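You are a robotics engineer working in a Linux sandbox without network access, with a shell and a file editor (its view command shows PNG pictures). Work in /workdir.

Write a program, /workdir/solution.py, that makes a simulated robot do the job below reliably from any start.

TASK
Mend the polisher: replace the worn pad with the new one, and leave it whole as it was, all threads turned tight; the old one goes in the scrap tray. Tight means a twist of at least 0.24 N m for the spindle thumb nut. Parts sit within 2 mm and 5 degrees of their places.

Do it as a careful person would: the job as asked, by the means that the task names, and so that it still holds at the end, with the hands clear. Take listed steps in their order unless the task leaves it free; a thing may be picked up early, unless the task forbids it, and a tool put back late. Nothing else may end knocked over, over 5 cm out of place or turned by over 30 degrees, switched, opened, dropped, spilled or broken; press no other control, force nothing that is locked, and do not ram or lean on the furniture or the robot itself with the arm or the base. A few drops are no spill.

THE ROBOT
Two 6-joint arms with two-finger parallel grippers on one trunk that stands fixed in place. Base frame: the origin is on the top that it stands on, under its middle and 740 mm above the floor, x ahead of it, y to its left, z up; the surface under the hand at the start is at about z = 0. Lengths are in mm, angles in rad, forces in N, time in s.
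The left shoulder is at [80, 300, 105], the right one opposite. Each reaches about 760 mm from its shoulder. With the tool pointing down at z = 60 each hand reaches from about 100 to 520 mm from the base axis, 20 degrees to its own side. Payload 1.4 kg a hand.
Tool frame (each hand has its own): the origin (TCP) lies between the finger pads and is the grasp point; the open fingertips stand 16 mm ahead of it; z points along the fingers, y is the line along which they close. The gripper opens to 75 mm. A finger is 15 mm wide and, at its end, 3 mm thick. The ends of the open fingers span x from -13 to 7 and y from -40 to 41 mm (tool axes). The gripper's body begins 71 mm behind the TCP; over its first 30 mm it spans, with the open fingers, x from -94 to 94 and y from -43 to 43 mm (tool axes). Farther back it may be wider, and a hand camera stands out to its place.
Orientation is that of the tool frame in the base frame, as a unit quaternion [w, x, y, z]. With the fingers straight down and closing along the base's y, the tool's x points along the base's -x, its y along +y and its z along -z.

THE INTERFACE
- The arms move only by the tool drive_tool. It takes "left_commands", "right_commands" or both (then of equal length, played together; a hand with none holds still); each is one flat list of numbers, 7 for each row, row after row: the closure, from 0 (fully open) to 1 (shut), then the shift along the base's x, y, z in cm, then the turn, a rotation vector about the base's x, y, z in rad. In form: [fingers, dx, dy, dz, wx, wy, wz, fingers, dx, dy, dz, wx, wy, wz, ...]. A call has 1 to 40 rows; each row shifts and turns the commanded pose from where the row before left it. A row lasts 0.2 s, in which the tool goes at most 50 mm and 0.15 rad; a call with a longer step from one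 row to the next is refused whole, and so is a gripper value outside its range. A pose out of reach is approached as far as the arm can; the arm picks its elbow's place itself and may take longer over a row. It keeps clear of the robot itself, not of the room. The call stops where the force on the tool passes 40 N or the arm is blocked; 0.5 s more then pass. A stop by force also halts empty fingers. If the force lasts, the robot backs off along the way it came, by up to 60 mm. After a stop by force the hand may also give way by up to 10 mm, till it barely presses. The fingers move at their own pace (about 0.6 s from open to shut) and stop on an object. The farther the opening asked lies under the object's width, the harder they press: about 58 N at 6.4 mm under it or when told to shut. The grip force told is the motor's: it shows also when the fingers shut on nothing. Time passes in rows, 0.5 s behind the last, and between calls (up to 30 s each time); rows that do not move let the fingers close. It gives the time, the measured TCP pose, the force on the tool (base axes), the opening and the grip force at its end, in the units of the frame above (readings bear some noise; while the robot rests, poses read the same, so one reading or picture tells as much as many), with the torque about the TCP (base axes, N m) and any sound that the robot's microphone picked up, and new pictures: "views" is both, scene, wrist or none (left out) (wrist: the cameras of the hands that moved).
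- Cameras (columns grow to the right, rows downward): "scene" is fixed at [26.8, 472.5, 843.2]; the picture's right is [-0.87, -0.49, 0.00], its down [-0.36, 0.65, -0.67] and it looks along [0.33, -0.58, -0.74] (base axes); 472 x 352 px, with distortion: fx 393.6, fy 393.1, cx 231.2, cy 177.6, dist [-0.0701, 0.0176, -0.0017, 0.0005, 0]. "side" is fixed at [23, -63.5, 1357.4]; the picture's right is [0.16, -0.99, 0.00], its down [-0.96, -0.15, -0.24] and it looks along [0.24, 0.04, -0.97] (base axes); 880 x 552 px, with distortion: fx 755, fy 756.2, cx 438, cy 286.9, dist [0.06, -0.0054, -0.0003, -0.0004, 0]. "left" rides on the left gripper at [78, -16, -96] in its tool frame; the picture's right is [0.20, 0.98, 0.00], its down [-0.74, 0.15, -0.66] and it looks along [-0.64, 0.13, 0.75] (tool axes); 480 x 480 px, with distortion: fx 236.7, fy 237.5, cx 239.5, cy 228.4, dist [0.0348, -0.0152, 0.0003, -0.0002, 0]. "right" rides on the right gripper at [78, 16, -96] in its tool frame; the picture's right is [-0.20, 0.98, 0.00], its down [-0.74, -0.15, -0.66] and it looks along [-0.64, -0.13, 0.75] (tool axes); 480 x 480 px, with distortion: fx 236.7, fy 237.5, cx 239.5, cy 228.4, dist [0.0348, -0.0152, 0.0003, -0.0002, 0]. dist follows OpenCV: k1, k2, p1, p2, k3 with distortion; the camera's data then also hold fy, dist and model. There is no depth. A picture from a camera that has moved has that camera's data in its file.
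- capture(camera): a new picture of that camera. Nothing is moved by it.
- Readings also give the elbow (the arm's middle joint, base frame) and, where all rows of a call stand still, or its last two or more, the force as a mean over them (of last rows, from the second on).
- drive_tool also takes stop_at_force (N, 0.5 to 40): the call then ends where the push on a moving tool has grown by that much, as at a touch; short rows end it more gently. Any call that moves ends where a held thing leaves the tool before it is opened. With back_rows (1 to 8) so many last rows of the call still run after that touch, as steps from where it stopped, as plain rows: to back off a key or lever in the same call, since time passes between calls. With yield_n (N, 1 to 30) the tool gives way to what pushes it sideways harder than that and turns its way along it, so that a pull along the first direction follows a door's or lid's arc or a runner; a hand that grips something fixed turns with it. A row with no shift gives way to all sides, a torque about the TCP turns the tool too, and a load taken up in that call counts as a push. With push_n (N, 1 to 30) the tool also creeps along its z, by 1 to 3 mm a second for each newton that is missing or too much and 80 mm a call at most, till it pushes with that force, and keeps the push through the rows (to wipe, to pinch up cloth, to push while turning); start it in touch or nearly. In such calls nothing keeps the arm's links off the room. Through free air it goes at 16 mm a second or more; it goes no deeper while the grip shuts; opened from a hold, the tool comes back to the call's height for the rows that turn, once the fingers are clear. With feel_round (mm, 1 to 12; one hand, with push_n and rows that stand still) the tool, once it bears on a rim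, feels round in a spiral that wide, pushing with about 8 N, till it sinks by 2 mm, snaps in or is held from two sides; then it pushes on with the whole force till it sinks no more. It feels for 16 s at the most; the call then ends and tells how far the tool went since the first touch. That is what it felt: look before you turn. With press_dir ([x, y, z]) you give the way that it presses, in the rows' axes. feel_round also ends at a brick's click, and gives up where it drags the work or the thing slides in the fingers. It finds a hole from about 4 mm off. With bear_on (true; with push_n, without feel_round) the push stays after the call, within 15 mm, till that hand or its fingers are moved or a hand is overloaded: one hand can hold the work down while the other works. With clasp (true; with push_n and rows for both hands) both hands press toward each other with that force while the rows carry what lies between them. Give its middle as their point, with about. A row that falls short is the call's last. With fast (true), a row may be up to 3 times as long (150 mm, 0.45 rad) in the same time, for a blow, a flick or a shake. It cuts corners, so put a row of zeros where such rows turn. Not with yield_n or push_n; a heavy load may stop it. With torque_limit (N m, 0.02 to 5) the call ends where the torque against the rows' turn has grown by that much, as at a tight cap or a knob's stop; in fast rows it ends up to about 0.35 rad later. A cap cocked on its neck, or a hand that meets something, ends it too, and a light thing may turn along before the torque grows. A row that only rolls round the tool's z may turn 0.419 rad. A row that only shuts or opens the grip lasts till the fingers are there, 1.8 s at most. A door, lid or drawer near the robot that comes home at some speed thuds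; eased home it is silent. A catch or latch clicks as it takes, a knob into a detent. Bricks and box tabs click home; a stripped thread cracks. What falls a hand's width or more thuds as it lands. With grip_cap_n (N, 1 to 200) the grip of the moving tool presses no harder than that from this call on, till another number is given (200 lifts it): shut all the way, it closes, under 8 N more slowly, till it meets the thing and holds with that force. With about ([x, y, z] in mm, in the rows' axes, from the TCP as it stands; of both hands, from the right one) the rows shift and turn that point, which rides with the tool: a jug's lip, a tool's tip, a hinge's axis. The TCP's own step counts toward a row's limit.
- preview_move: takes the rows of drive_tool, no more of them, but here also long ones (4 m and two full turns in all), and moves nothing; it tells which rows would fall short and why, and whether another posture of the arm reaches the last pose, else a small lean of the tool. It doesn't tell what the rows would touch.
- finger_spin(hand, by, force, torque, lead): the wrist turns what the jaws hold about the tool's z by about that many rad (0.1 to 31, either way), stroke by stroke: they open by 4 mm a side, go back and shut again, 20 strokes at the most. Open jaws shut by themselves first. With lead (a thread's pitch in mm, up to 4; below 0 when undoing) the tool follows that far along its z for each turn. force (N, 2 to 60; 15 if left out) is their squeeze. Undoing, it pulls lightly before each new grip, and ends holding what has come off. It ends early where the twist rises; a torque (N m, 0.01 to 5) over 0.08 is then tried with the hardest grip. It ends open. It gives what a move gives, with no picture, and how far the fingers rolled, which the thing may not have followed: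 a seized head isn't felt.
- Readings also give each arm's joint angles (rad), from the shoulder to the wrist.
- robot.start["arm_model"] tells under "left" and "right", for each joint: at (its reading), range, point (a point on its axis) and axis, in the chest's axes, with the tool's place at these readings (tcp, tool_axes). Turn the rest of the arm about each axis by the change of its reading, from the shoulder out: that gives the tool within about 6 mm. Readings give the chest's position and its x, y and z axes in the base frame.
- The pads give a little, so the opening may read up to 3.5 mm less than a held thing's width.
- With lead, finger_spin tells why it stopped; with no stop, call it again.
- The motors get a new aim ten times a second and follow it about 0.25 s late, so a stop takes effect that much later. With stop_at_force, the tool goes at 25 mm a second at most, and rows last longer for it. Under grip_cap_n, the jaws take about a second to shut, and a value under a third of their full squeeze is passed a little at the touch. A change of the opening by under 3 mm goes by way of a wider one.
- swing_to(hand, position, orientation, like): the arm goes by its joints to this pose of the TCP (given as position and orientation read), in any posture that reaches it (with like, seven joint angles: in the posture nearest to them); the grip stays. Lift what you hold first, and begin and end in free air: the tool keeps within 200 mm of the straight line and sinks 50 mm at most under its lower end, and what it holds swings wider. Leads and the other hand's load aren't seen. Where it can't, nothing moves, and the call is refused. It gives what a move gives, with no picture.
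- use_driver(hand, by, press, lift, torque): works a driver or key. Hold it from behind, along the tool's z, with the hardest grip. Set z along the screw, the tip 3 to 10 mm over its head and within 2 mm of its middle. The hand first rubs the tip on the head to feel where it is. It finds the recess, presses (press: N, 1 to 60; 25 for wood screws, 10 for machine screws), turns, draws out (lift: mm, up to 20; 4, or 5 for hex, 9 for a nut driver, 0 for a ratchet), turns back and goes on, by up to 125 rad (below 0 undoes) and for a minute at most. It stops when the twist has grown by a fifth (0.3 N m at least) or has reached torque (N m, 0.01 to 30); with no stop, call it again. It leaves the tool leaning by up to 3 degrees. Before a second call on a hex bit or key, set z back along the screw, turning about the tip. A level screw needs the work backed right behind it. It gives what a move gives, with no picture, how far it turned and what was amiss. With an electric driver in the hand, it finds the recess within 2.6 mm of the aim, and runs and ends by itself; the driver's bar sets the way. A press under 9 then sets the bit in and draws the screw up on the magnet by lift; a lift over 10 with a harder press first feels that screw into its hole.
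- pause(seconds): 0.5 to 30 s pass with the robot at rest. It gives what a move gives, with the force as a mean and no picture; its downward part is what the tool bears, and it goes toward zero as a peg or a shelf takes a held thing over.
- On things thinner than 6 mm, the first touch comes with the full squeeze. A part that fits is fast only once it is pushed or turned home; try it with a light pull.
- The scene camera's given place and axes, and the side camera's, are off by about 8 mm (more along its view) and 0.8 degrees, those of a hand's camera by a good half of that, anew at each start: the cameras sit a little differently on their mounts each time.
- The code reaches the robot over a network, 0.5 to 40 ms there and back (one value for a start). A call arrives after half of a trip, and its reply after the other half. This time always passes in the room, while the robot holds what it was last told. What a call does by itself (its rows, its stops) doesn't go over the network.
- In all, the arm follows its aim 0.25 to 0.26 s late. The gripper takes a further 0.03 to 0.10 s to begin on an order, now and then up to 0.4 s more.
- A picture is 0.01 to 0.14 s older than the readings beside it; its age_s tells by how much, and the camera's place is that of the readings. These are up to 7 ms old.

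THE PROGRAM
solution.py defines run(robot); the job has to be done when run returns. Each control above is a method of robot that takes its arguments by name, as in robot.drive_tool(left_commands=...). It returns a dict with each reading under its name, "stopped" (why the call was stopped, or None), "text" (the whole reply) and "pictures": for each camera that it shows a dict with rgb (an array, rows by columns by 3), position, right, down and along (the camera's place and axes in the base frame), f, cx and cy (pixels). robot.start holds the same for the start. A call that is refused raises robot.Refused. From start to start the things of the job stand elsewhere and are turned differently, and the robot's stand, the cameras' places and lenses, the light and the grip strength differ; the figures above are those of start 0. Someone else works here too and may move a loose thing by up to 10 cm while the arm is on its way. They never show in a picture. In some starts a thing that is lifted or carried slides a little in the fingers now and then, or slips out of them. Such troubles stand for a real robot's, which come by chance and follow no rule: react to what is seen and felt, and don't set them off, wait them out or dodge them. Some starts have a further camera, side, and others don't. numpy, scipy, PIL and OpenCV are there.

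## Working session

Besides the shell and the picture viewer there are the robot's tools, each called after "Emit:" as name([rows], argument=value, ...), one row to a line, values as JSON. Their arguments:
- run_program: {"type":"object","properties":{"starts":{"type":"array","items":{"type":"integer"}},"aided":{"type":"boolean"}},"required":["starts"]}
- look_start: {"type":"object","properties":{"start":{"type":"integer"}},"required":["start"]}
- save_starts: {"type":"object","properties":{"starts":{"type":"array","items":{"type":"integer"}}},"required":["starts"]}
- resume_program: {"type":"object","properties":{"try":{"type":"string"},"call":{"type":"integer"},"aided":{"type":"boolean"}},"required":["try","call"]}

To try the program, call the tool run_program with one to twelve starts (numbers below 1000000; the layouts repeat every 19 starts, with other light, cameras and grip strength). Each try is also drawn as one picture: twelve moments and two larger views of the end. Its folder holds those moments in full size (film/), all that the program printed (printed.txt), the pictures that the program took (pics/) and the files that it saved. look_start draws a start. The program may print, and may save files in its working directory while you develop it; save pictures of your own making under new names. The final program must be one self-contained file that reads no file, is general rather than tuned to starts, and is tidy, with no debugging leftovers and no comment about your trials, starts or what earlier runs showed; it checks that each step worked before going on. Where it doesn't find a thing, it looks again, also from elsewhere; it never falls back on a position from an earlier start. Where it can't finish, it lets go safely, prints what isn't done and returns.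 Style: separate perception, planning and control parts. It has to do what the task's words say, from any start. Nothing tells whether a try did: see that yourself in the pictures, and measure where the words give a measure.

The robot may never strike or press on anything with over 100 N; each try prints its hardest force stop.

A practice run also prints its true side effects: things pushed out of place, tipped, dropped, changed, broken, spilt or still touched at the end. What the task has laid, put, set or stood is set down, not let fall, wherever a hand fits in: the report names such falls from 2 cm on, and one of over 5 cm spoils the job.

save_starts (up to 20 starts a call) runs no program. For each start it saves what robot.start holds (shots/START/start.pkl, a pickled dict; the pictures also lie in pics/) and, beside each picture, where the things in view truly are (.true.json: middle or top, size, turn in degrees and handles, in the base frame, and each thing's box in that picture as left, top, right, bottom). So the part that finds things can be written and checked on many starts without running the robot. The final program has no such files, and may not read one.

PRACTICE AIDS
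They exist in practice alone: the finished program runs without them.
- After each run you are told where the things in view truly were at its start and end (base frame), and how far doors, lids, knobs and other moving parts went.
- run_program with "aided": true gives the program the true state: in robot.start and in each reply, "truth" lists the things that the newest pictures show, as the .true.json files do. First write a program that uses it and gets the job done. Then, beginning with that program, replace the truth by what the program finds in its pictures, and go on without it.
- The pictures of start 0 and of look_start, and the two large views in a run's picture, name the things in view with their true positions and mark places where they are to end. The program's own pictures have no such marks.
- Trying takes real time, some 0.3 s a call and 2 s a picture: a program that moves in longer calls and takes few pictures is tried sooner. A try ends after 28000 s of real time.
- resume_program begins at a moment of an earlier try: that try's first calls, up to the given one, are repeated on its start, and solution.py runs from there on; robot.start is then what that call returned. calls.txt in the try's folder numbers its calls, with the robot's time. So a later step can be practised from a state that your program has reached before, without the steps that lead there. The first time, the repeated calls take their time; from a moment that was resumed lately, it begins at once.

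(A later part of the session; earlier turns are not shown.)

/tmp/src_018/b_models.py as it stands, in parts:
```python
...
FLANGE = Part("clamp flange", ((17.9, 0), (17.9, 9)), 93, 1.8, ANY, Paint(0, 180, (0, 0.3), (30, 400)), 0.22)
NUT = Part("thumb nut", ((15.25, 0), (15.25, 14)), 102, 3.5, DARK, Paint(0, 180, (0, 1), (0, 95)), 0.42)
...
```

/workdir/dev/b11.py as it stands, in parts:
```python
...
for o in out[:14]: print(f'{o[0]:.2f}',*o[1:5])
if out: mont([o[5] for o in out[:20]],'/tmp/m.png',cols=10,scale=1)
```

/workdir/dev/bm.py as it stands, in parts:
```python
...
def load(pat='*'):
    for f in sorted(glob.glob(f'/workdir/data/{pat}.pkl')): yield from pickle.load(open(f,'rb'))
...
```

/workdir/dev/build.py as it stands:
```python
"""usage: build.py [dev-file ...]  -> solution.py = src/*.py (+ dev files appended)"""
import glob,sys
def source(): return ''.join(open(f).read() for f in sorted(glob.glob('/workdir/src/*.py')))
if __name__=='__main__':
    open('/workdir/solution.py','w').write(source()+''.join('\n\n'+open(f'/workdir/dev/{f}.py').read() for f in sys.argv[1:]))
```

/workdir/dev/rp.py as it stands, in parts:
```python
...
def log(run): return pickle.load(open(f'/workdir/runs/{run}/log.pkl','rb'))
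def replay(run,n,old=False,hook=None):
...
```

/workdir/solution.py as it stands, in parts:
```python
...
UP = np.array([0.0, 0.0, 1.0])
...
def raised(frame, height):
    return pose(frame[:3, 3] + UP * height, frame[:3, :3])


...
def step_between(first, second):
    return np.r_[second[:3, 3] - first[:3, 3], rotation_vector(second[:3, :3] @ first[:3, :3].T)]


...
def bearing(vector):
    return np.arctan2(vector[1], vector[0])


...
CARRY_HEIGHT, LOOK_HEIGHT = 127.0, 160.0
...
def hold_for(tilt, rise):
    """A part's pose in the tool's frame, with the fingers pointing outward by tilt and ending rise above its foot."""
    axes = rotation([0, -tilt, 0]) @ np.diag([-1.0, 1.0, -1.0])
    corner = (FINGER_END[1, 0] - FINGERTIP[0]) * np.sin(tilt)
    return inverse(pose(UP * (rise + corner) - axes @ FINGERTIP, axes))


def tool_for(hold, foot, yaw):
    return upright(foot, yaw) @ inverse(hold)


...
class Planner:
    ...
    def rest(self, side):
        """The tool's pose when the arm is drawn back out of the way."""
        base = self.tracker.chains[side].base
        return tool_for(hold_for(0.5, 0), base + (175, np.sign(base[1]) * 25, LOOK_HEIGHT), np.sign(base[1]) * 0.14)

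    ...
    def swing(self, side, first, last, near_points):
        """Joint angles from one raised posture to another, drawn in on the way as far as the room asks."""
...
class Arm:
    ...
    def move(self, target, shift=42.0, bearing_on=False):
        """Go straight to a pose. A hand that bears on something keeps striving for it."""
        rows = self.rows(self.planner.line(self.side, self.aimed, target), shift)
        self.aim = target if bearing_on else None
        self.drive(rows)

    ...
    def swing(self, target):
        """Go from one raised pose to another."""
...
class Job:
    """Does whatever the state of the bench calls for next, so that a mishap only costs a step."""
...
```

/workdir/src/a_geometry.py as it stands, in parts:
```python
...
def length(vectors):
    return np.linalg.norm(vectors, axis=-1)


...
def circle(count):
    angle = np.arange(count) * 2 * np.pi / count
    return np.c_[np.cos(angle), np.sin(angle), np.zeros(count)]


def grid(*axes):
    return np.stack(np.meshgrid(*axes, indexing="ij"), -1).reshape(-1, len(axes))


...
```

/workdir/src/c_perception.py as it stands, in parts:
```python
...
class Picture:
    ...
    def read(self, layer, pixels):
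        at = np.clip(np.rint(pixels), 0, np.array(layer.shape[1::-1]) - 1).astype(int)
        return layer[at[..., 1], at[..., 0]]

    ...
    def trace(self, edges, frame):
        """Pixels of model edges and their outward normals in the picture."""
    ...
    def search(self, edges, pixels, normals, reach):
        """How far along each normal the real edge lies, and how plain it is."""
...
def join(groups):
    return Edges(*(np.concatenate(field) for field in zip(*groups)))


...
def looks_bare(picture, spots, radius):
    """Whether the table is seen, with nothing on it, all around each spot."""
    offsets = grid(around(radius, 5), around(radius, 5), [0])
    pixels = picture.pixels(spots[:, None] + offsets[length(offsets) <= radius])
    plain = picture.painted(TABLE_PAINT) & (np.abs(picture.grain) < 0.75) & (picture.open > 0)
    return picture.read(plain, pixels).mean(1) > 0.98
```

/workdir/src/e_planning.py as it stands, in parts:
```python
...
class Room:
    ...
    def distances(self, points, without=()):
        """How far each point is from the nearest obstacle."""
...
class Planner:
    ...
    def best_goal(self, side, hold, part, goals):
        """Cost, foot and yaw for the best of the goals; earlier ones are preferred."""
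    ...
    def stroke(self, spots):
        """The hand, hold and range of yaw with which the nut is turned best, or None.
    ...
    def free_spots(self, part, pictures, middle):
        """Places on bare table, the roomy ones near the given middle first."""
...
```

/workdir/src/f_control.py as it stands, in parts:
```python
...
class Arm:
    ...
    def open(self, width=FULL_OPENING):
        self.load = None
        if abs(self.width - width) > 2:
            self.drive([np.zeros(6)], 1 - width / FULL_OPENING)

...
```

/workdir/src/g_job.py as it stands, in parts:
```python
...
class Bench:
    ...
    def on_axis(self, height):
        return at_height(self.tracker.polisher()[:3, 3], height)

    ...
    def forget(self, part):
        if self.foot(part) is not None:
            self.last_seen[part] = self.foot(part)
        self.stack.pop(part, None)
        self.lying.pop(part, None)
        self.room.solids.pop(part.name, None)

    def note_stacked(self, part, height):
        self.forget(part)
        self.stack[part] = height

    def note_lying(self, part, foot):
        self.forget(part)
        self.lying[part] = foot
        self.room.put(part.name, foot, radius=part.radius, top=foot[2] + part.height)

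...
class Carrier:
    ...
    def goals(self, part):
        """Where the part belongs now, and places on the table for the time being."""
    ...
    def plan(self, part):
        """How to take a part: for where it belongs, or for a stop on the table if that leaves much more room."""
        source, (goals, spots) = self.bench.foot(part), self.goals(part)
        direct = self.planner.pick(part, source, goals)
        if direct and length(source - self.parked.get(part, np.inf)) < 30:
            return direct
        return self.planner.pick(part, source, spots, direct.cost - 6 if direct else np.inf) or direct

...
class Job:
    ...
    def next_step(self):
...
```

```bash
cd /workdir; cat dev/slips.py; cat > /tmp/sl.py <<'E'
import glob,re,numpy as np
for f in sorted(glob.glob('/workdir/runs/01[1-49]_*/trace.txt')):
    L=open(f).read().split('\n'); prev={}
    for i,l in enumerate(L):
        m=re.match(r'\s+#(\d+) t=(\S+) (\w) n=(\d+) c=(\S+) d=\[([^\]]*)\] w=(\S+) p=\[([^\]]*)\].* W=(\S+)(.*)',l)
        if not m: continue
        if 'left the tool' in l or (float(m[5])==1 and float(m[9])<20 and prev.get(m[3],(0,0,0))[1]==1 and prev[m[3]][2]>25):
            nxt=next((x for x in L[i:] if x.strip().startswith('pick clamp')),'')
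            ph=[x for x in L[:i] if x.startswith('== ')][-1]
            print(f.split('/')[-2],'t',m[2],m[3],'from',prev[m[3]][0],'d',np.round(np.array(m[6].split(),float)),'n',m[4],re.findall(r'row \d+',l),ph[:28],'->',re.findall(r'\[.*?\]',nxt)[:1])
        prev[m[3]]=(m[8],float(m[5]),float(m[9]))
E
python /tmp/sl.py; grep -o "pol \[.*" runs/019_start209/trace.txt | sed -n '1,6p;$p'; for d in runs/019_start2*; do echo $d $(grep -o "pol \[.*" $d/trace.txt | tail -1); done
```

```text
import sys,glob,os
for d in sorted(sum((glob.glob(f'/workdir/runs/{p}_start*') for p in sys.argv[1:]),[])):
    if not os.path.exists(d+'/trace.txt'): continue
    T=open(d+'/trace.txt').read().split('\n')
    for i,l in enumerate(T):
        if l.startswith('== recover') and not any('DROP' in x for x in T[max(0,i-4):i]) and not (T[i-1].startswith('!!') and 'lip' not in T[i-1]):
            prev=[x for x in T[:i] if x.strip().startswith('#') and ' t=' in x][-1]
            step=[x for x in T[:i] if x.startswith('==')][-1]
            nxt=[x for x in T[i:] if 'sight ' in x and 'None' not in x][:1]
            pol=[x for x in T[:i] if ' pol ' in x][-1].split(' pol ')[1]
            print(d[14:],step,'|',prev.strip()[:90],'|',nxt[0].split('->')[1] if nxt else '','pol',pol)
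012_start14 t 182.9 l from 179.6, -18.7, 145.4 d [ 17. 138.   3.] n 7 ['row 7'] == withdraw -> ['[209.4 114.3  -0.7]']
012_start14 t 268.7 l from 200.3, 121.3, 27.4 d [  0.  -0. 114.] n 5 ['row 5'] == withdraw -> ['[207.1 116.3  -1. ]']
012_start5 t 263.6 r from 199.1, -138.7, 28.5 d [  0.   0. 113.] n 5 ['row 3'] == pick clamp flange -> ['[ 195.7 -139.5   -0.6]']
012_start5 t 282.1 r from 197.2, -140.5, 28.1 d [  0.   1. 113.] n 5 ['row 5'] == pick clamp flange -> ['[ 192.1 -139.6   -0.6]']
012_start5 t 298.4 r from 195.9, -138.4, 18.0 d [ 0.  0. 18.] n 2 ['row 2'] == pick clamp flange -> ['[ 193.8 -138.5    1.3]']
012_start7 t 177.3 r from 289.4, -156.6, 141.2 d [-118.   95.    4.] n 6 ['row 6'] == pick clamp flange -> ['[236.5 -79.8  51.4]']
013_start38 t 286.6 l from 166.1, 180.7, 28.9 d [  1.  -1. 113.] n 5 ['row 5'] == withdraw -> ['[177.7 167.8  -0.8]']
014_start101 t 265.9 l from 232.8, 116.9, 27.1 d [  0.  -0. 114.] n 5 ['row 5'] == withdraw -> ['[245.2 122.8  -0.3]']
019_start209 t 274.3 l from 195.7, 192.4, 17.8 d [  1.  -1. 129.] n 5 ['row 5'] == withdraw -> ['[185.2 252.   -2. ]']
019_start222 t 309.0 l from 160.4, 52.1, 18.9 d [  0.  -0. 129.] n 5 ['row 5'] == withdraw -> ['[206.8  61.1  -1.2]']
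pol [237.   46.8]
pol [239.   49.3]
pol [224.2  38.9]
pol [223.2  37. ]
pol [222.4  34.3]
pol [222.8  34.5]
pol [225.8  31.4]
runs/019_start201 pol [199.6 98.4]
runs/019_start209 pol [225.8 31.4]
runs/019_start213 pol [ 324.2 -102.5]
runs/019_start214 pol [284.6 -18. ]
runs/019_start215 pol [257.4 -32.1]
runs/019_start216 pol [ 293.9 -139.1]
runs/019_start217 pol [ 167.4 -102.6]
runs/019_start218 pol [239.1 -5. ]
runs/019_start219 pol [290.2 136.3]
runs/019_start220 pol [200.2 98.5]
runs/019_start221 pol [200.3 -32.5]
runs/019_start222 pol [325.4 42.5]
```

```bash
cd /workdir; cat > dev/explore.py <<'E'
import pickle
def run(robot):
    job=Job(robot); P=job.hands.planner; A=job.hands.arms
    for side,arm in A.items():
        arm.move(raised(arm.pose, max(CARRY_HEIGHT - arm.lowest, 10))); arm.swing(P.rest(side)); arm.open(58)
    out=[]
    def prev(side,frames,tag):
        cur=job.hands.planner.tracker.read[side]; rows=[]
        for f in frames:
            s=step_between(cur,f); rows+=[0.23,*(s[:3]/10),*s[3:]]; cur=f
        try: r=robot.preview_move(**{side+'_commands':[float(v) for v in rows]})
        except robot.Refused as e: r={'text':'REFUSED '+str(e)}
        out.append((tag,{k:v for k,v in r.items() if k!='pictures'}))
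        return r
    base=P.tracker.chains['left'].base
    b=-0.5; u=np.array([np.cos(b),np.sin(b),0])
    for r in (80,95,110,125,145):
        for tilt in (-0.2,0,0.15,0.32):
            for yr in (-1.6,-0.8,0,0.8,1.6):
                h=hold_for(tilt,1.8)
                prev('left',[tool_for(h,base+u*210+UP*60,b+yr),tool_for(h,base+u*r+UP*40,b+yr),tool_for(h,base+u*r,b+yr)],('own',r,tilt,yr))
    rb=P.tracker.chains['right'].base
    for j1 in (0.14,0.7,1.25):
        v=np.array([np.cos(j1),np.sin(j1),0])
        A['left'].swing(tool_for(hold_for(0.5,0),base+v*177+UP*LOOK_HEIGHT,j1))
        print(j1,A['left'].reading['left_elbow'],A['left'].reading['left_position'],A['left'].reading['left_joint angles'])
        robot.capture(camera='scene')
        for x,y in ((165,255),(190,290),(150,220),(110,200),(60,200),(190,230),(200,180),(150,170),(260,260)):
            f=np.array([x,y,0.]); bb=bearing(f-rb)
            for tilt in (0.45,0.6):
                for yr in (-0.4,0,0.4):
                    h=hold_for(tilt,1.8)
                    prev('right',[tool_for(h,np.array([260,0,CARRY_HEIGHT]),(bb+yr)*0.7),tool_for(h,f+UP*CARRY_HEIGHT,bb+yr),tool_for(h,f,bb+yr)],('cross',j1,x,y,tilt,yr))
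    pickle.dump(out,open('prev.pkl','wb'))
    print(out[0]); print(out[-1])
E
python dev/build.py explore
```

```text
(no output)
```

Emit:
run_program(starts=[0], aided=true)

```text
start 0: the program ran to its end; ended at 23 s after 274 calls; force stops 0; side effects: none; picture: runs/020_start0/film.png
truly, at the start (base frame, mm): spindle polisher middle [217.0, 41.0, 58.0], turned -70.0 degrees; new pad middle [335.0, -90.0, 21.0], turned -70.0 degrees; clamp flange middle [217.0, 41.0, 97.0], turned -70.0 degrees; spindle thumb nut middle [217.0, 41.0, 109.0], turned -70.0 degrees; worn pad middle [217.0, 41.0, 81.0], turned -70.0 degrees; scrap top [475.0, 79.0, 4.0], turned 65.0 degrees; yellow plug middle [380.0, -305.0, 7.0], turned 90.0 degrees; red plug middle [380.0, -240.0, 7.0], turned 90.0 degrees; blue plug middle [380.0, -370.0, 7.0], turned 90.0 degrees; pad board middle [335.0, -90.0, 4.0], turned -70.0 degrees; scrap tray middle [475.0, 79.0, 15.0], turned 65.0 degrees; wiring chart middle [641.0, -470.0, 303.0], turned -90.0 degrees; polisher leaflet middle [641.0, 33.0, 303.0], turned -90.0 degrees
truly, at the end (base frame, mm): spindle polisher middle [217.0, 41.0, 58.0], turned -70.0 degrees; new pad middle [335.0, -90.0, 21.0], turned -70.0 degrees; clamp flange middle [217.0, 41.0, 97.0], turned -70.0 degrees; spindle thumb nut middle [217.0, 41.0, 109.0], turned -70.0 degrees; worn pad middle [217.0, 41.0, 81.0], turned -70.0 degrees; scrap top [475.0, 79.0, 4.0], turned 65.0 degrees; yellow plug middle [380.0, -305.0, 7.0], turned 90.0 degrees; blue plug middle [380.0, -370.0, 7.0], turned 90.0 degrees; red plug middle [380.0, -240.0, 7.0], turned 90.0 degrees; pad board middle [335.0, -90.0, 4.0], turned -70.0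 degrees; wiring chart middle [641.0, -470.0, 303.0], turned -90.0 degrees
 90.0, 'tilt': 90, 'foot_top_z': [0.0, 14.0]}, {'name': 'red plug', 'centre': [380.0, -240.0, 7.0], 'size': [14.0, 14.0, 50.0], 'yaw': 90.0, 'tilt': 90, 'foot_top_z': [0.0, 14.0]}, {'name': 'pad board', 'centre': [335.0, -90.0, 4.0], 'size': [100.0, 100.0, 8.0], 'yaw': -70.0, 'tilt': 0, 'foot_top_z': [0.0, 8.0]}, {'name': 'scrap tray', 'centre': [475.0, 79.0, 15.0], 'size': [120.0, 110.0, 30.0], 'yaw': 65.0, 'tilt': 0, 'foot_top_z': [0.0, 30.0]}, {'name': 'wiring chart', 'centre': [641.0, -470.0, 303.0], 'size': [420.0, 193.0, 265.0], 'yaw': -90.0, 'tilt': 0, 'foot_top_z': [170.0, 435.0]}]})
(('cross', 1.25, 260, 260, 0.6, 0.4), {'stopped': None, 'text': "right hand would fall short: row 2, 3 (row 2: the arm can't take that pose from this posture; short by 32.0 mm and 0.052 rad; another posture of the arm reaches the last pose)", 'right hand would fall short': "row 2, 3 (row 2: the arm can't take that pose from this posture; short by 32.0 mm and 0.052 rad; another posture of the arm reaches the last pose)", 'truth': [{'name': 'spindle polisher', 'centre': [217.0, 41.0, 58.0], 'size': [130.0, 130.0, 116.0], 'yaw': -70.0, 'tilt': 0, 'foot_top_z': [0.0, 116.0]}, {'name': 'new pad', 'centre': [335.0, -90.0, 21.0], 'size': [52.0, 52.0, 25.0], 'yaw': -70.0, 'tilt': 0, 'foot_top_z': [8.0, 33.0]}, {'name': 'clamp flange', 'centre': [217.0, 41.0, 97.0], 'size': [36.0, 36.0, 9.0], 'yaw': -70.0, 'tilt': 0, 'foot_top_z': [93.0, 102.0]}, {'name': 'spindle thumb nut', 'centre': [217.0, 41.0, 109.0], 'size': [32.0, 32.0, 14.0], 'yaw': -70.0, 'tilt': 0, 'foot_top_z': [102.0, 116.0]}, {'name': 'worn pad', 'centre': [217.0, 41.0, 81.0], 'size': [52.0, 52.0, 25.0], 'yaw': -70.0, 'tilt': 0, 'foot_top_z': [68.0, 93.0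]}, {'name': 'scrap', 'top': [475.0, 79.0, 4.0], 'size': [114.0, 104.0], 'yaw': 65.0}, {'name': 'yellow plug', 'centre': [380.0, -305.0, 7.0], 'size': [14.0, 14.0, 50.0], 'yaw': 90.0, 'tilt': 90, 'foot_top_z': [0.0, 14.0]}, {'name': 'blue plug', 'centre': [380.0, -370.0, 7.0], 'size': [14.0, 14.0, 50.0], 'yaw': 90.0, 'tilt': 90, 'foot_top_z': [0.0, 14.0]}, {'name': 'red plug', 'centre': [380.0, -240.0, 7.0], 'size': [14.0, 14.0, 50.0], 'yaw': 90.0, 'tilt': 90, 'foot_top_z': [0.0, 14.0]}, {'name': 'pad board', 'centre': [335.0, -90.0, 4.0], 'size': [100.0, 100.0, 8.0], 'yaw': -70.0, 'tilt': 0, 'foot_top_z': [0.0, 8.0]}, {'name': 'wiring chart', 'centre': [641.0, -470.0, 303.0], 'size': [420.0, 193.0, 265.0], 'yaw': -90.0, 'tilt': 0, 'foot_top_z': [170.0, 435.0]}]})
```

```bash
cd /workdir; head -3 runs/020_start0/printed.txt | cut -c1-200; cat > /tmp/pv.py <<'E'
import pickle,re,sys
from collections import Counter,defaultdict
o=pickle.load(open(sys.argv[1],'rb'))
C=Counter(re.sub(r'[\d.]+','N',r['text']) for t,r in o)
for k,v in C.most_common(): print(v,k)
def code(t):
    m=re.search(r'would fall short: row (\d).*?\(row \d: (.*?); short by ([\d.]+)',t)
    if not m: return '   .  '
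    return f"{m[1]}{'S' if 'clear' in m[2] or 'itself' in m[2] else 'j'}{float(m[3]):3.0f} "
G=defaultdict(list)
for t,r in o: G[t[:-2]].append(code(r['text']))
for k,v in G.items():
    n=5 if k[0]=='own' else 3
    print(k,' | '.join(''.join(v[i:i+n]) for i in range(0,len(v),n)))
E
python /tmp/pv.py runs/020_start0/prev.pkl
```

```text
0.14 [-79.0, 280.1, 315.2] [227.2, 323.8, 178.7] [-0.143, -0.653, 0.0, 2.073, 1.223, 1.567, -0.005]
0.7 [-47.8, 209.1, 314.1] [187.8, 408.7, 180.5] [-0.698, -0.656, 0.0, 2.066, 1.232, 1.578, 0.003]
1.25 [14.9, 167.2, 314.1] [114.4, 459.8, 177.5] [-1.248, -0.654, 0.0, 2.079, 1.22, 1.564, -0.003]
76 every row is in reach
29 right hand would fall short: row N, N (row N: the arm can't take that pose from this posture; short by N mm and N rad; no clear posture reaches the last pose from here; it does with the tool turned by [N, N, N] rad about the base axes)
23 left hand would fall short: row N, N (row N: the arm would meet the robot's body; short by N mm and N rad; no clear posture reaches the last pose from here)
16 right hand would fall short: row N, N (row N: the arm would meet the other arm; short by N mm and N rad; no clear posture reaches the last pose from here)
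14 left hand would fall short: row N, N (row N: the arm would meet the robot's body; short by N mm and N rad; no clear posture reaches the last pose from here; it does with the tool turned by [N, N, N] rad about the base axes)
12 right hand would fall short: row N (row N: the arm would meet the robot's body; short by N mm and N rad; no clear posture reaches the last pose from here)
11 left hand would fall short: row N, N (row N: the arm would meet the robot's body; short by N mm and N rad; no clear posture reaches the last pose from here; it does with the tool turned by [-N, N, N] rad about the base axes)
9 right hand would fall short: row N, N (row N: the arm can't take that pose from this posture; short by N mm and N rad; another posture of the arm reaches the last pose)
8 right hand would fall short: row N (row N: the arm can't take that pose from this posture; short by N mm and N rad; another posture of the arm reaches the last pose)
7 right hand would fall short: row N (row N: the arm would meet the robot's body; short by N mm and N rad; no clear posture reaches the last pose from here; it does with the tool turned by [N, N, N] rad about the base axes)
6 right hand would fall short: row N, N (row N: joint N at its end (N is at the shoulder); short by N mm and N rad; no clear posture reaches the last pose from here; it does with the tool turned by [N, N, N] rad about the base axes)
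5 left hand would fall short: row N, N (row N: the arm would meet the robot's body; short by N mm and N rad; no clear posture reaches the last pose from here; it does with the tool turned by [N, N, -N] rad about the base axes)
5 right hand would fall short: row N (row N: the arm would meet the other arm; short by N mm and N rad; no clear posture reaches the last pose from here; it does with the tool turned by [N, N, N] rad about the base axes)
5 right hand would fall short: row N, N (row N: the arm would meet the other arm; short by N mm and N rad; another posture of the arm reaches the last pose)
4 left hand would fall short: row N, N (row N: the arm would meet the robot's body; short by N mm and N rad; no clear posture reaches the last pose from here; it does with the tool turned by [-N, N, -N] rad about the base axes)
4 left hand would fall short: row N (row N: the arm would meet the robot's body; short by N mm and N rad; no clear posture reaches the last pose from here; it does with the tool turned by [-N, N, N] rad about the base axes)
4 left hand would fall short: row N (row N: the arm would meet the robot's body; short by N mm and N rad; no clear posture reaches the last pose from here; it does with the tool turned by [-N, N, -N] rad about the base axes)
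4 right hand would fall short: row N, N (row N: the arm would meet the other arm; short by N mm and N rad; no clear posture reaches the last pose from here; it does with the tool turned by [N, N, N] rad about the base axes)
3 left hand would fall short: row N (row N: the arm would meet the robot's body; short by N mm and N rad; another posture of the arm reaches the last pose)
3 right hand would fall short: row N (row N: the arm would meet the other arm; short by N mm and N rad; no clear posture reaches the last pose from here; it does with the tool turned by [-N, N, N] rad about the base axes)
3 right hand would fall short: row N, N (row N: the arm would meet the other arm; short by N mm and N rad; no clear posture reaches the last pose from here; it does with the tool turned by [-N, N, N] rad about the base axes)
2 left hand would fall short: row N (row N: the arm would meet the robot's body; short by N mm and N rad; no clear posture reaches the last pose from here; it does with the tool turned by [N, N, N] rad about the base axes)
2 right hand would fall short: row N (row N: the arm would meet the other arm; short by N mm and N rad; no clear posture reaches the last pose from here)
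1 left hand would fall short: row N, N (row N: the arm would meet the robot's body; short by N mm and N rad; another posture of the arm reaches the last pose)
1 right hand would fall short: row N, N (row N: the arm can't take that pose from this posture; short by N mm and N rad; no clear posture reaches the last pose from here; it does with the tool turned by [N, -N, N] rad about the base axes)
1 right hand would fall short: row N, N (row N: the arm can't take that pose from this posture; short by N mm and N rad; no clear posture reaches the last pose from here; it does with the tool turned by [-N, -N, -N] rad about the base axes)
1 right hand would fall short: row N, N (row N: the arm can't take that pose from this posture; short by N mm and N rad; no clear posture reaches the last pose from here; it does with the tool turned by [-N, N, N] rad about the base axes)
1 right hand would fall short: row N (row N: joint N at its end (N is at the shoulder); short by N mm and N rad; another posture of the arm reaches the last pose)
1 right hand would fall short: row N, N (row N: joint N at its end (N is at the shoulder); short by N mm and N rad; another posture of the arm reaches the last pose)
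1 right hand would fall short: row N (row N: the arm would meet the other arm; short by N mm and N rad; another posture of the arm reaches the last pose)
('own', 80) 2j 36 2j 19 2j 32 2j  8 2j 38  | 2j 38 2j 22 2j 58 2j 23 2j 39  | 2j 38 2j 31 2j 81 2j 32 2j 40  | 2j 38 2j 42 2j103 2j 42 2j 39 
('own', 95) 2j 22 2j  5 2j 18    .  2j 23  | 2j 23 2j  7 2j 44 2j  8 2j 24  | 2j 24 2j 17 2j 66 2j 17 2j 25  | 2j 23 2j 28 2j 89 2j 27 2j 24 
('own', 110) 2j  7 3j 29 2j  4    .  2j  8  | 2j 10 3j 25 2j 32    .  2j 10  | 2j 10 3j 36 2j 52 3j 39 2j 11  | 2j  9 2j 14 2j 74 2j 12 2j 10 
('own', 125) 3j 16    .  3j 27    .     .   |    .     .  2j 18    .     .   | 3j 26 3j 12 2j 39    .  3j 28  | 3j 30 3j 37 2j 60 3j 27    .  
('own', 145)    .     .     .     .     .   |    .     .  3j 41    .     .   |    .     .  2j 19    .     .   |    .     .  2j 41    .     .  
('cross', 0.14, 165, 255) 2j 46 2j 40 2j 50  | 3j 56 3j 36 3j 37 
('cross', 0.14, 190, 290) 2j 89 2j 81 2j 92  | 2j 43 2j 34 2j 44 
('cross', 0.14, 150, 220) 2j  5 3j 29 2j  7  | 3j 24 3j  9    .  
('cross', 0.14, 110, 200) 3j 55 3j 56 3j 52  | 3j 55 3j 56 3j 50 
('cross', 0.14, 60, 200) 3j101 3j 53 3j 54  | 3j 56 3j 53 3j 56 
('cross', 0.14, 190, 230) 2j 24 2j 16 2j 25  |    .     .     .  
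('cross', 0.14, 200, 180)    .     .     .   |    .     .     .  
('cross', 0.14, 150, 170)    .     .     .   |    .     .     .  
('cross', 0.14, 260, 260) 2j 75 2j 67 2j 74  | 2j 30 2j 19 2j 32 
('cross', 0.7, 165, 255) 2j 46 2j 40 2j 50  | 3j 33 3j 31 3j 13 
('cross', 0.7, 190, 290) 2j 89 2j 81 2j 92  | 2j 43 2j 34 2j 44 
('cross', 0.7, 150, 220) 2j  5 3j 20 2j  7  | 3j 24    .     .  
('cross', 0.7, 110, 200) 3j 55 3j 70 3j 52  | 3j 55 3j 56 3j 50 
('cross', 0.7, 60, 200) 2j 33 2j 34 2j 31  | 2j 51 2j 23 2j 18 
('cross', 0.7, 190, 230) 2j 24 2j 16 2j 25  |    .     .     .  
('cross', 0.7, 200, 180)    .     .     .   |    .     .     .  
('cross', 0.7, 150, 170)    .     .     .   |    .     .     .  
('cross', 0.7, 260, 260) 2j 75 2j 67 2j 74  | 2j 30 2j 19 2j 32 
('cross', 1.25, 165, 255) 2j 48 2j 40 2j 50  | 2j 54 2j 15    .  
('cross', 1.25, 190, 290) 2j 89 2j 81 2j 92  | 2j 53 2j 34 2j 44 
('cross', 1.25, 150, 220) 2j 45 2j 23 2j  7  | 2j 39 2j  5    .  
('cross', 1.25, 110, 200) 2j 63 2j 41 2j 37  | 2j 80 2j 44 2j 32 
('cross', 1.25, 60, 200) 2j115 2j 98 2j 90  | 2j117 2j 94 2j 79 
('cross', 1.25, 190, 230) 2j 24 2j 16 2j 25  | 2j 12    .     .  
('cross', 1.25, 200, 180)    .     .     .   |    .     .     .  
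('cross', 1.25, 150, 170) 2j  6    .     .   | 2j 23    .     .  
('cross', 1.25, 260, 260) 2j 75 2j 67 2j 74  | 2j 30 2j 19 2j 32 
```

View /workdir/runs/020_start0/film.png

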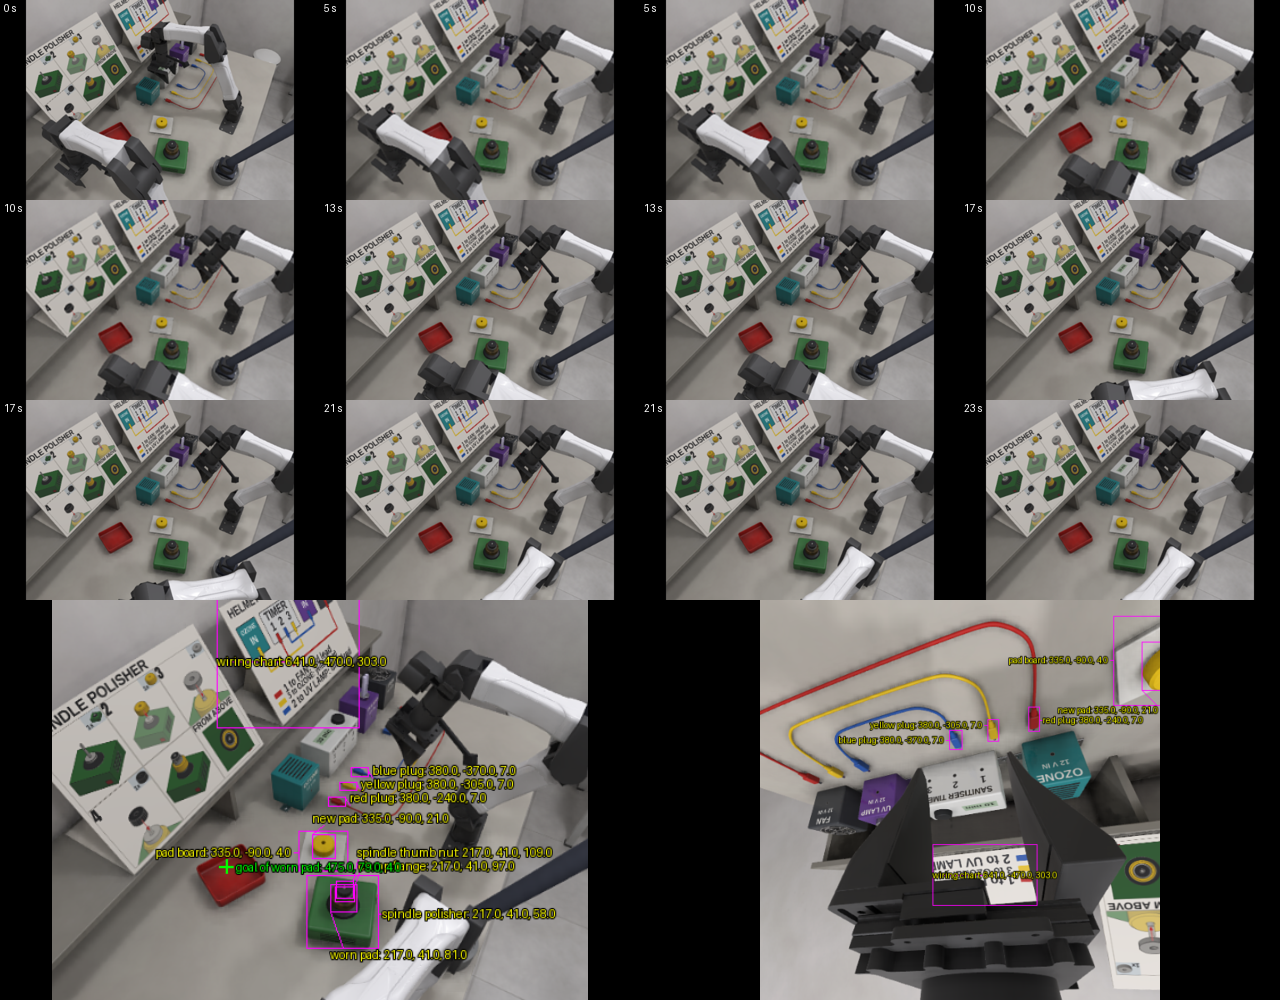

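```bash
cd /workdir; cat dev/drop.py | head -50; grep -B2 -A8 -m2 DROP runs/016_start0/trace.txt | cut -c1-220
```

```text
# ---- dev only: let parts fall on the way, to practise the recovery
_DROP=globals().get('_DROP',{'clamp flange':3,'thumb nut':1,'new pad':1,'worn pad':1})
_left=dict(_DROP); _rng=None
_swing=Arm.swing
def swing(s,target):
    global _rng
    if _rng is None: _rng=np.random.default_rng(int(s.robot.start['pictures']['scene']['rgb'].sum())%100000)
    if not (s.load and _left.get(s.load.name,0)>0): return _swing(s,target)
    part=s.load; B=Job.it.bench
    near=np.vstack([finger_points(s.width),carry(s.hold,part_points(part))])
    first,last=s.planner.joints(s.side,[s.aimed,target])
    rows=s.rows(s.planner.swing(s.side,first,last,near))
    if len(rows)<3: return _swing(s,target)
    to_spindle=length((target@s.hold)[:2,3]-B.on_axis(0)[:2])<10
    from_spindle=length(s.foot[:2]-B.on_axis(0)[:2])<15
    if not (to_spindle or from_spindle or part is WORN_PAD): return _swing(s,target)
    if part is not FLANGE and _rng.random()<0.35: return _swing(s,target)
    _left[part.name]-=1
    k=int(_rng.integers(0,len(rows))); s.aim=None
    if _rng.random()<0.7: k=max(0,len(rows)-int(_rng.integers(1,5))) if to_spindle else int(_rng.integers(1,3))
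    op=1-min(75,2*part.radius+6)/75
    R=[[1.0 if i<k else op,*r[:3]/10,*r[3:]] for i,r in enumerate(np.array(rows))]+[[op,0,0,0,0,0,0]]
    s.reading=s.robot.drive_tool(**{s.side+'_commands':[float(v) for v in np.ravel(R)]}); s.tracker.note(s.reading)
    s.robot.capture(camera='scene')
    if 'side' in s.robot.start['pictures']: s.robot.capture(camera='side')
    t=s.robot.truth; n=[x for x in t if part.name in x][0]; P=t['spindle polisher']
    loc=carry(inverse(upright(np.array(P['centre'])*FLAT,np.radians(P['yaw']))),t[n]['centre'])
    say(f"DROP {part.name} row {k}/{len(rows)} #{len(_LOG)-1} at",np.array(t[n]['centre']),'local',loc,'d',round(length(loc[:2])),'tilt',t[n]['tilt'])
    s.drive([np.zeros(6)],1.0)
Arm.swing=swing
      #98 capture {'camera': 'scene'} [('w pad', [335.0, -90.0, 21.0], 0), ('lange', [223.0, 82.0, 59.0], 10), ('b nut', [210.0, -99.0, 7.0], 0), ('n pad', [217.0, 41.0, 81.0], 0)]
      #99 capture {'camera': 'side'} [('w pad', [335.0, -90.0, 21.0], 0), ('lange', [223.0, 82.0, 59.0], 10), ('b nut', [210.0, -99.0, 7.0], 0), ('n pad', [217.0, 41.0, 81.0], 0)]
DROP clamp flange row 1/7 #99 at [223.  82.  59.] local [-36.5  19.7  59. ] d 41 tilt 10
      #100 t=195.4 l n=1 c=1.00 d=[0. 0. 0.] w=0.00 p=[170.4, 173.9, 148.2] F=[-0.5, 0.1, -0.6] Mz=0.02 W=0.0 
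== recover 
      #101 t=196.6 l n=1 c=0.30 d=[0. 0. 0.] w=0.00 p=[170.7, 174.0, 148.2] F=[-0.2, 0.4, 0.2] Mz=0.04 W=52.9 
== find clamp flange
      #102 t=198.9 l n=7 c=0.30 d=[ 25.2 -24.1  28.1] w=-0.61 p=[194.9, 150.4, 173.7] F=[-2.9, 0.9, -3.2] Mz=0.07 W=52.9  nut 7.0/-102.0
      #103 capture {'camera': 'left'} [('w pad', [335.0, -90.0, 21.0], 0), ('lange', [223.0, 82.0, 59.0], 10), ('b nut', [210.0, -99.0, 7.0], 0), ('n pad', [217.0, 41.0, 81.0], 0)]
   observe  left  -> True share 0.88 moved [-0.8 -2.1  1.5  0.2 -0.1 -0.4] pol [225.8  32.8]
   on_spindle clamp flange  -> False share 0.88 z 0.0
```

```bash
cd /workdir; cat dev/rp.py; echo ------; cat dev/lay.py; echo -----; for d in runs/014_start* runs/019_start*; do n=${d##*start}; echo "$((n%19)) $n $(grep '^== set_down' $d/trace.txt | sed 's/== set_down //; s/  */ /g; s/\] .*/]/' | tr '\n' ';')"; done | sort -n
```

```text
"""offline replay: G,job=replay(run,n) -> program globals and Job after n logged calls (old=True: the run's own solution.py)"""
import sys,pickle; sys.path.insert(0,'/workdir/dev')
import build, numpy as np
np.set_printoptions(precision=2,suppress=True,linewidth=200)
class Stop(BaseException): pass
class Fake:
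    Refused=RuntimeError
    def __init__(s,L,n): s.L,s.i,s.n,s.start=L,0,n,L[0][2]
    def __getattr__(s,name):
        def call(**k):
            s.i+=1
            if s.i>s.n or s.i>=len(s.L): raise Stop
            if s.L[s.i][0]!=name: print('diverged at',s.i); raise Stop
            return s.L[s.i][2]
        return call
def log(run): return pickle.load(open(f'/workdir/runs/{run}/log.pkl','rb'))
def replay(run,n,old=False,hook=None):
    src=open(f'/workdir/runs/{run}/solution.py').read().split('# ---- dev only')[0] if old else build.source()
    G={'__name__':'sol'}; exec(compile(src,'sol','exec'),G)
    fake=Fake(log(run),n); job=G['Job'](fake)
    if hook: hook(G,job,fake)
    try: job.mend()
    except Stop: pass
    except G['Unfinished'] as e: print('unfinished',e)
    return G,job
------
"""offline: does the planner find a whole plan on made-up layouts? lay.py first last"""
import sys,pickle; sys.path.insert(0,'/workdir/dev')
import build, numpy as np
np.set_printoptions(precision=0,suppress=True,linewidth=200)
G={}; exec(build.source(),G); globals().update({k:v for k,v in G.items() if not k.startswith('__')})
class R:
    start=pickle.load(open('/workdir/shots/0/start.pkl','rb'))
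def layout(rng):
    while True:
        shelf=rng.choice([345,395,395,445,495,545]); y0=rng.choice([-100,-50,0,0,50,100])
        tray=np.array([shelf-80,160+y0,0.]) 
        if rng.random()<.2: tray=np.array([rng.uniform(200,shelf-65),y0+rng.uniform(-60,200),rng.uniform(-1.5,1.5)])
        pol=np.array([rng.uniform(145,min(410,shelf-70)),y0+rng.uniform(-60,70) if rng.random()<.85 else y0+rng.uniform(-100,200),rng.uniform(-.8,.8)])
        a=rng.uniform(-2.3,-.65); pad=pol*FLAT+rng.uniform(145,200)*np.array([np.cos(a),np.sin(a),0])
        plug=np.array([shelf-165,-290+y0,0])
        if length((tray-pol)[:2])<150 or length((tray-pad)[:2])<140 or length(pad-[shelf-60,plug[1]+28,0])<112 or length(pol*FLAT-[shelf-60,plug[1]+28,0])<150 or not 135<pad[0]<shelf-75 or pad[1]<plug[1]+75 or length(pad-[80,-300,0])<130: continue
        return shelf,y0,pol,tray,pad,plug
def setup(L):
    shelf,y0,pol,tray,pad,plug=L
    job=Job(R); B=job.bench; P=job.hands.planner
    B.tracker.guess_polisher(pol); B.note_polisher(); B.note_tray(tray); B.note_board(pad); B.note_lying(NEW_PAD,at_height(pad,8))
    B.note_neighbour(np.array([shelf-60,plug[1]+28,0]))
    G['looks_bare']=lambda pic,spots,r:~((spots[:,1]<plug[1]+20+r)&(spots[:,0]>plug[0]-130-r))
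    job.scout.overviews=[None]
    return job
def trial(L):
    job=setup(L); B=job.bench; P=job.hands.planner; C=job.carrier; notes=[]; worst=0
    for s in SIDES:
        n=sum(P.viewpoint(s,B.on_axis(0),t) is not None for t in (0,.5,-.5,.25,-.25))
        if n<2: notes.append(f'VIEW {s} {n}')
    st=P.stroke(P.free_spots(NUT,[None],B.on_axis(0)))
    if st is None: return 'NO STROKE',notes
    notes.append(f'stroke {np.ptp(st.yaws):.1f}')
    def deliver(part,side,hold):
        B.forget(part); goals,spots=C.goals(part)
        for places in (goals,spots):
            c,foot,yaw=P.best_goal(side,hold,part,places)
            if c<np.inf:
                (B.note_stacked(part,foot[2]) if foot[2]>60 else B.note_lying(part,foot)); C.parked[part]=foot; notes.append(f'>{foot[2]:.0f}:{c:.1f}'); return True
    B.nut_threaded=False
    if not deliver(NUT,st.side,st.hold): return 'NO NUT SPOT',notes
    for _ in range(12):
        step=job.next_step()
        if not hasattr(step,'args'): return 'ok',notes
        part=step.args[0]; plan=C.plan(part) if hasattr(C,'plan') else None
        if not hasattr(C,'plan'):
            goals,spots=C.goals(part)
            plan=P.pick(part,B.foot(part),goals,np.inf if part in B.lying else CRAMPED) or P.pick(part,B.foot(part),spots)
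        if plan is None: return 'NO PICK '+part.name,notes
        notes.append(f'{part.name[:3]}{plan.side[0]}{plan.cost:.1f}'+('CRAMP' if plan.cost>CRAMPED else ''))
        if not deliver(part,plan.side,plan.hold): return 'NO GOAL '+part.name,notes
    return 'LOOP',notes
if __name__=='__main__':
  for i in range(int(sys.argv[1]),int(sys.argv[2])):
    L=layout(np.random.default_rng(i)); r,notes=trial(L); t=' '.join(notes)
    bad=r!='ok' or 'CRAMP' in t or 'VIEW' in t or float(notes[0].split()[1])<1.2
    print(i,r,*( (L[0],L[2][:2],round(L[2][2],1),L[3][:2],L[4][:2],t) if bad else ()),flush=True)
-----
0 209 right thumb nut [ 195. -120. 0.];left clamp flange [210. 180. 0.];left worn pad [466.8 81.4 4. ];
4 213 right thumb nut [ 180. -105. 0.];right clamp flange [195. 0. 0.];right worn pad [325.5 109.4 4. ];
5 214 right thumb nut [150. 30. 0.];right clamp flange [ 195. -150. 0.];left worn pad [413.2 162.1 4. ];
6 101 right thumb nut [120. 45. 0.];left clamp flange [240. 105. 0.];left worn pad [344.5 153.7 4. ];
6 215 right thumb nut [105. -75. 0.];left clamp flange [225. 120. 0.];left worn pad [357.1 157.9 4. ];
7 102 right thumb nut [ 150. -135. 0.];right clamp flange [240. 0. 0.];left worn pad [354.3 62.8 4. ];
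7 216 right thumb nut [ 150. -135. 0.];right clamp flange [240. 0. 0.];left worn pad [359. 65.9 4. ];
8 103 right thumb nut [135. 30. 0.];right clamp flange [195. 30. 0.];left worn pad [299.3 64.9 4. ];
8 217 right thumb nut [165. 45. 0.];right clamp flange [90. 90. 0.];left worn pad [296.7 59.7 4. ];
9 104 left thumb nut [240. 135. 0.];right clamp flange [ 195. -135. 0.];left worn pad [411.4 160. 4. ];
9 218 right thumb nut [ 180. -150. 0.];left clamp flange [225. 135. 0.];left worn pad [409.1 160. 4. ];
10 105 left thumb nut [375. 240. 0.];left clamp flange [195. 30. 0.];left worn pad [450.3 114.3 4. ];
10 219 left thumb nut [195. 30. 0.];left clamp flange [390. 240. 0.];left worn pad [448.5 104. 4. ];
11 106 left thumb nut [210. 420. 0.];right clamp flange [ 105. -135. 0.];left worn pad [290.7 253. 4. ];
11 201 left thumb nut [210. 420. 0.];right clamp flange [ 60. 120. 0.];left worn pad [267.4 254.6 4. ];
11 220 left thumb nut [240. 405. 0.];left clamp flange [ 60. 120. 0.];left worn pad [282.4 254.7 4. ];
12 107 right thumb nut [ 180. -180. 0.];left clamp flange [330. 15. 0.];right worn pad [476.3 -41.1 4. ];
12 221 right thumb nut [ 195. -180. 0.];left clamp flange [150. 105. 0.];right worn pad [476.1 -39.9 4. ];
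13 108 left thumb nut [195. 90. 0.];left clamp flange [240. 165. 0.];left worn pad [346.9 210.1 4. ];
13 222 left thumb nut [210. 120. 0.];left clamp flange [165. 45. 0.];left worn pad [357.6 214.6 4. ];
14 109 right thumb nut [ 75. -120. 0.];left clamp flange [195. 120. 0.];left worn pad [300.7 157.9 4. ];
15 110 right thumb nut [120. -90. 0.];left clamp flange [210. 105. 0.];left worn pad [329.7 112.6 4. ];
16 111 right thumb nut [270. 30. 0.];right clamp flange [285. 120. 0.];left worn pad [407.5 162.7 4. ];
```

```bash
cd /workdir; cat > dev/spots.py <<'E'
"""offline: parking spots on the 19 layouts, drawn"""
import sys,glob,pickle,os; sys.path.insert(0,'/workdir/dev')
from rp import *
import cv2
from multiprocessing import Pool
runs={}
for d in sorted(glob.glob('/workdir/runs/01[349]_start*')):
    if os.path.exists(d+'/log.pkl'): runs[int(d.split('start')[1])%19]=d.split('/')[-1]
def one(k):
    def hook(G,job,fake):
        def stop(): raise Stop
        job.next_step=stop
    G,job=replay(runs[k],60,hook=hook); globals().update({a:b for a,b in G.items() if not a.startswith('__')})
    B,P,C=job.bench,job.hands.planner,job.carrier
    S=0.42; X,Y=np.arange(-40,580,1/S),np.arange(-470,470,1/S)
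    g=grid(X,Y,[0.]); d=P.room.distances(g).reshape(len(X),len(Y))
    im=np.full(d.shape+(3,),255,np.uint8); im[d<0]=90
    px=lambda p:(int((p[1]+470)*S),int((p[0]+40)*S))
    sp=grid(np.arange(60,P.room.shelf-45,15.),np.arange(-450,451,15.),[0.])
    bare=np.any([looks_bare(p,sp,32) for p in job.scout.overviews],0)
    for s in sp[bare]: cv2.circle(im,px(s),1,(170,210,170),-1)
    for c in P.tracker.chains.values(): cv2.circle(im,px(c.base),int(135*S),(0,0,255),1)
    st=P.stroke(P.free_spots(NUT,job.scout.overviews,B.on_axis(0))); notes=[]
    def deliver(part,side,hold):
        B.forget(part); goals,spots=C.goals(part)
        for places in (goals,spots):
            c,foot,yaw=P.best_goal(side,hold,part,places)
            if c<np.inf:
                (B.note_stacked(part,foot[2]) if foot[2]>60 else B.note_lying(part,foot)); C.parked[part]=foot
                if foot[2]==0:
                    cv2.circle(im,px(foot),int(part.radius*S),{NUT:(0,0,0),FLANGE:(255,0,0)}.get(part,(0,200,255)),-1)
                    notes.append(f'@{foot[0]:.0f},{foot[1]:.0f} r{P.room.distances(foot[None],(part.name,))[0]:.0f} s{min(length(foot-c.base) for c in P.tracker.chains.values()):.0f}')
                return True
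    B.nut_threaded=False; deliver(NUT,st.side,st.hold); del job.next_step
    for _ in range(12):
        step=job.next_step()
        if not hasattr(step,'args'): break
        part=step.args[0]; plan=C.plan(part)
        if plan is None: notes.append('NO PICK'); break
        notes.append(f'{part.name[:3]}{plan.side[0]}{plan.cost:.1f}')
        if not deliver(part,plan.side,plan.hold): notes.append('NO GOAL'); break
    im=im[::-1,::-1].copy(); cv2.putText(im,str(k),(4,20),0,0.7,(0,0,255),2)
    return np.pad(im,((1,1),(1,1),(0,0))),f'{k} '+' '.join(notes)
if __name__=='__main__':
    R=Pool(2).map(one,sorted(runs)); ims=[r[0] for r in R]; ims+=[ims[0]*0]*(-len(ims)%4)
    cv2.imwrite('/tmp/m.png',np.vstack([np.hstack(ims[i:i+4]) for i in range(0,len(ims),4)]))
    for r in R: print(r[1])
E
time OMP_NUM_THREADS=1 OPENBLAS_NUM_THREADS=1 python dev/spots.py 2>&1 | tail -30
```

```text
0 @210,-105 r62 s246 clal0.8 @195,180 r75 s181 worl3.0 newr0.6 clal0.8 thur0.6
2 @180,30 r73 s296 clar1.6 @225,75 r47 s279 worl2.7 newl1.8 clar1.9 thur1.2
4 @180,-105 r75 s229 clar1.7 @195,0 r72 s329 worr2.9 newr2.0 clar1.7 thur1.3
5 @150,15 r69 s299 clal0.8 @285,135 r77 s279 worl2.3 newr1.4 clal0.7 thur0.5
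6 @105,-75 r71 s229 clal0.7 @225,120 r73 s244 worl2.3 newr0.5 clal0.7 thur0.6
7 @150,-135 r72 s188 clar0.6 @240,0 r68 s350 worl2.4 newr1.7 clar0.6 thur0.6
8 @165,45 r74 s276 clar1.2 @90,90 r69 s212 worl2.3 newr0.6 clar0.8 thur0.5
9 @180,-150 r73 s192 clal0.5 @225,135 r70 s233 worl2.3 newr0.6 clal0.5 thur0.6
10 @195,30 r72 s302 clal0.4 @390,240 r74 s335 worl3.4 newr1.6 clal0.4 thul0.4
11 @240,405 r85 s209 clal1.4 @60,120 r66 s180 worl2.2 newr0.9 clal1.4 thul0.8
12 @195,-180 r71 s181 clal0.6 @150,105 r73 s215 worr2.4 newr0.4 clal0.6 thur0.4
13 @195,105 r74 s237 clal0.8 @240,180 r68 s216 worl2.4 newl1.1 clal0.8 thul0.7
14 @90,-135 r74 s168 clal0.6 @90,120 r75 s182 worl2.5 newr0.4 clal0.5 thur0.6
15 @120,-90 r67 s218 clal0.7 @195,105 r74 s237 worl2.3 newr0.6 clal0.7 thur0.8
16 @270,45 r74 s330 clar1.2 @240,-30 r66 s324 worl2.4 newr1.7 clar1.2 thur1.2
17 @135,90 r72 s223 clal0.5 @270,150 r69 s258 worl2.2 newr0.5 clal0.4 thul0.5
18 @150,150 r76 s175 clal0.5 @240,135 r67 s244 worl2.8 newr1.0 clal0.2 thul0.4
real	2m8.531s
user	3m11.699s
sys	0m42.898s
```

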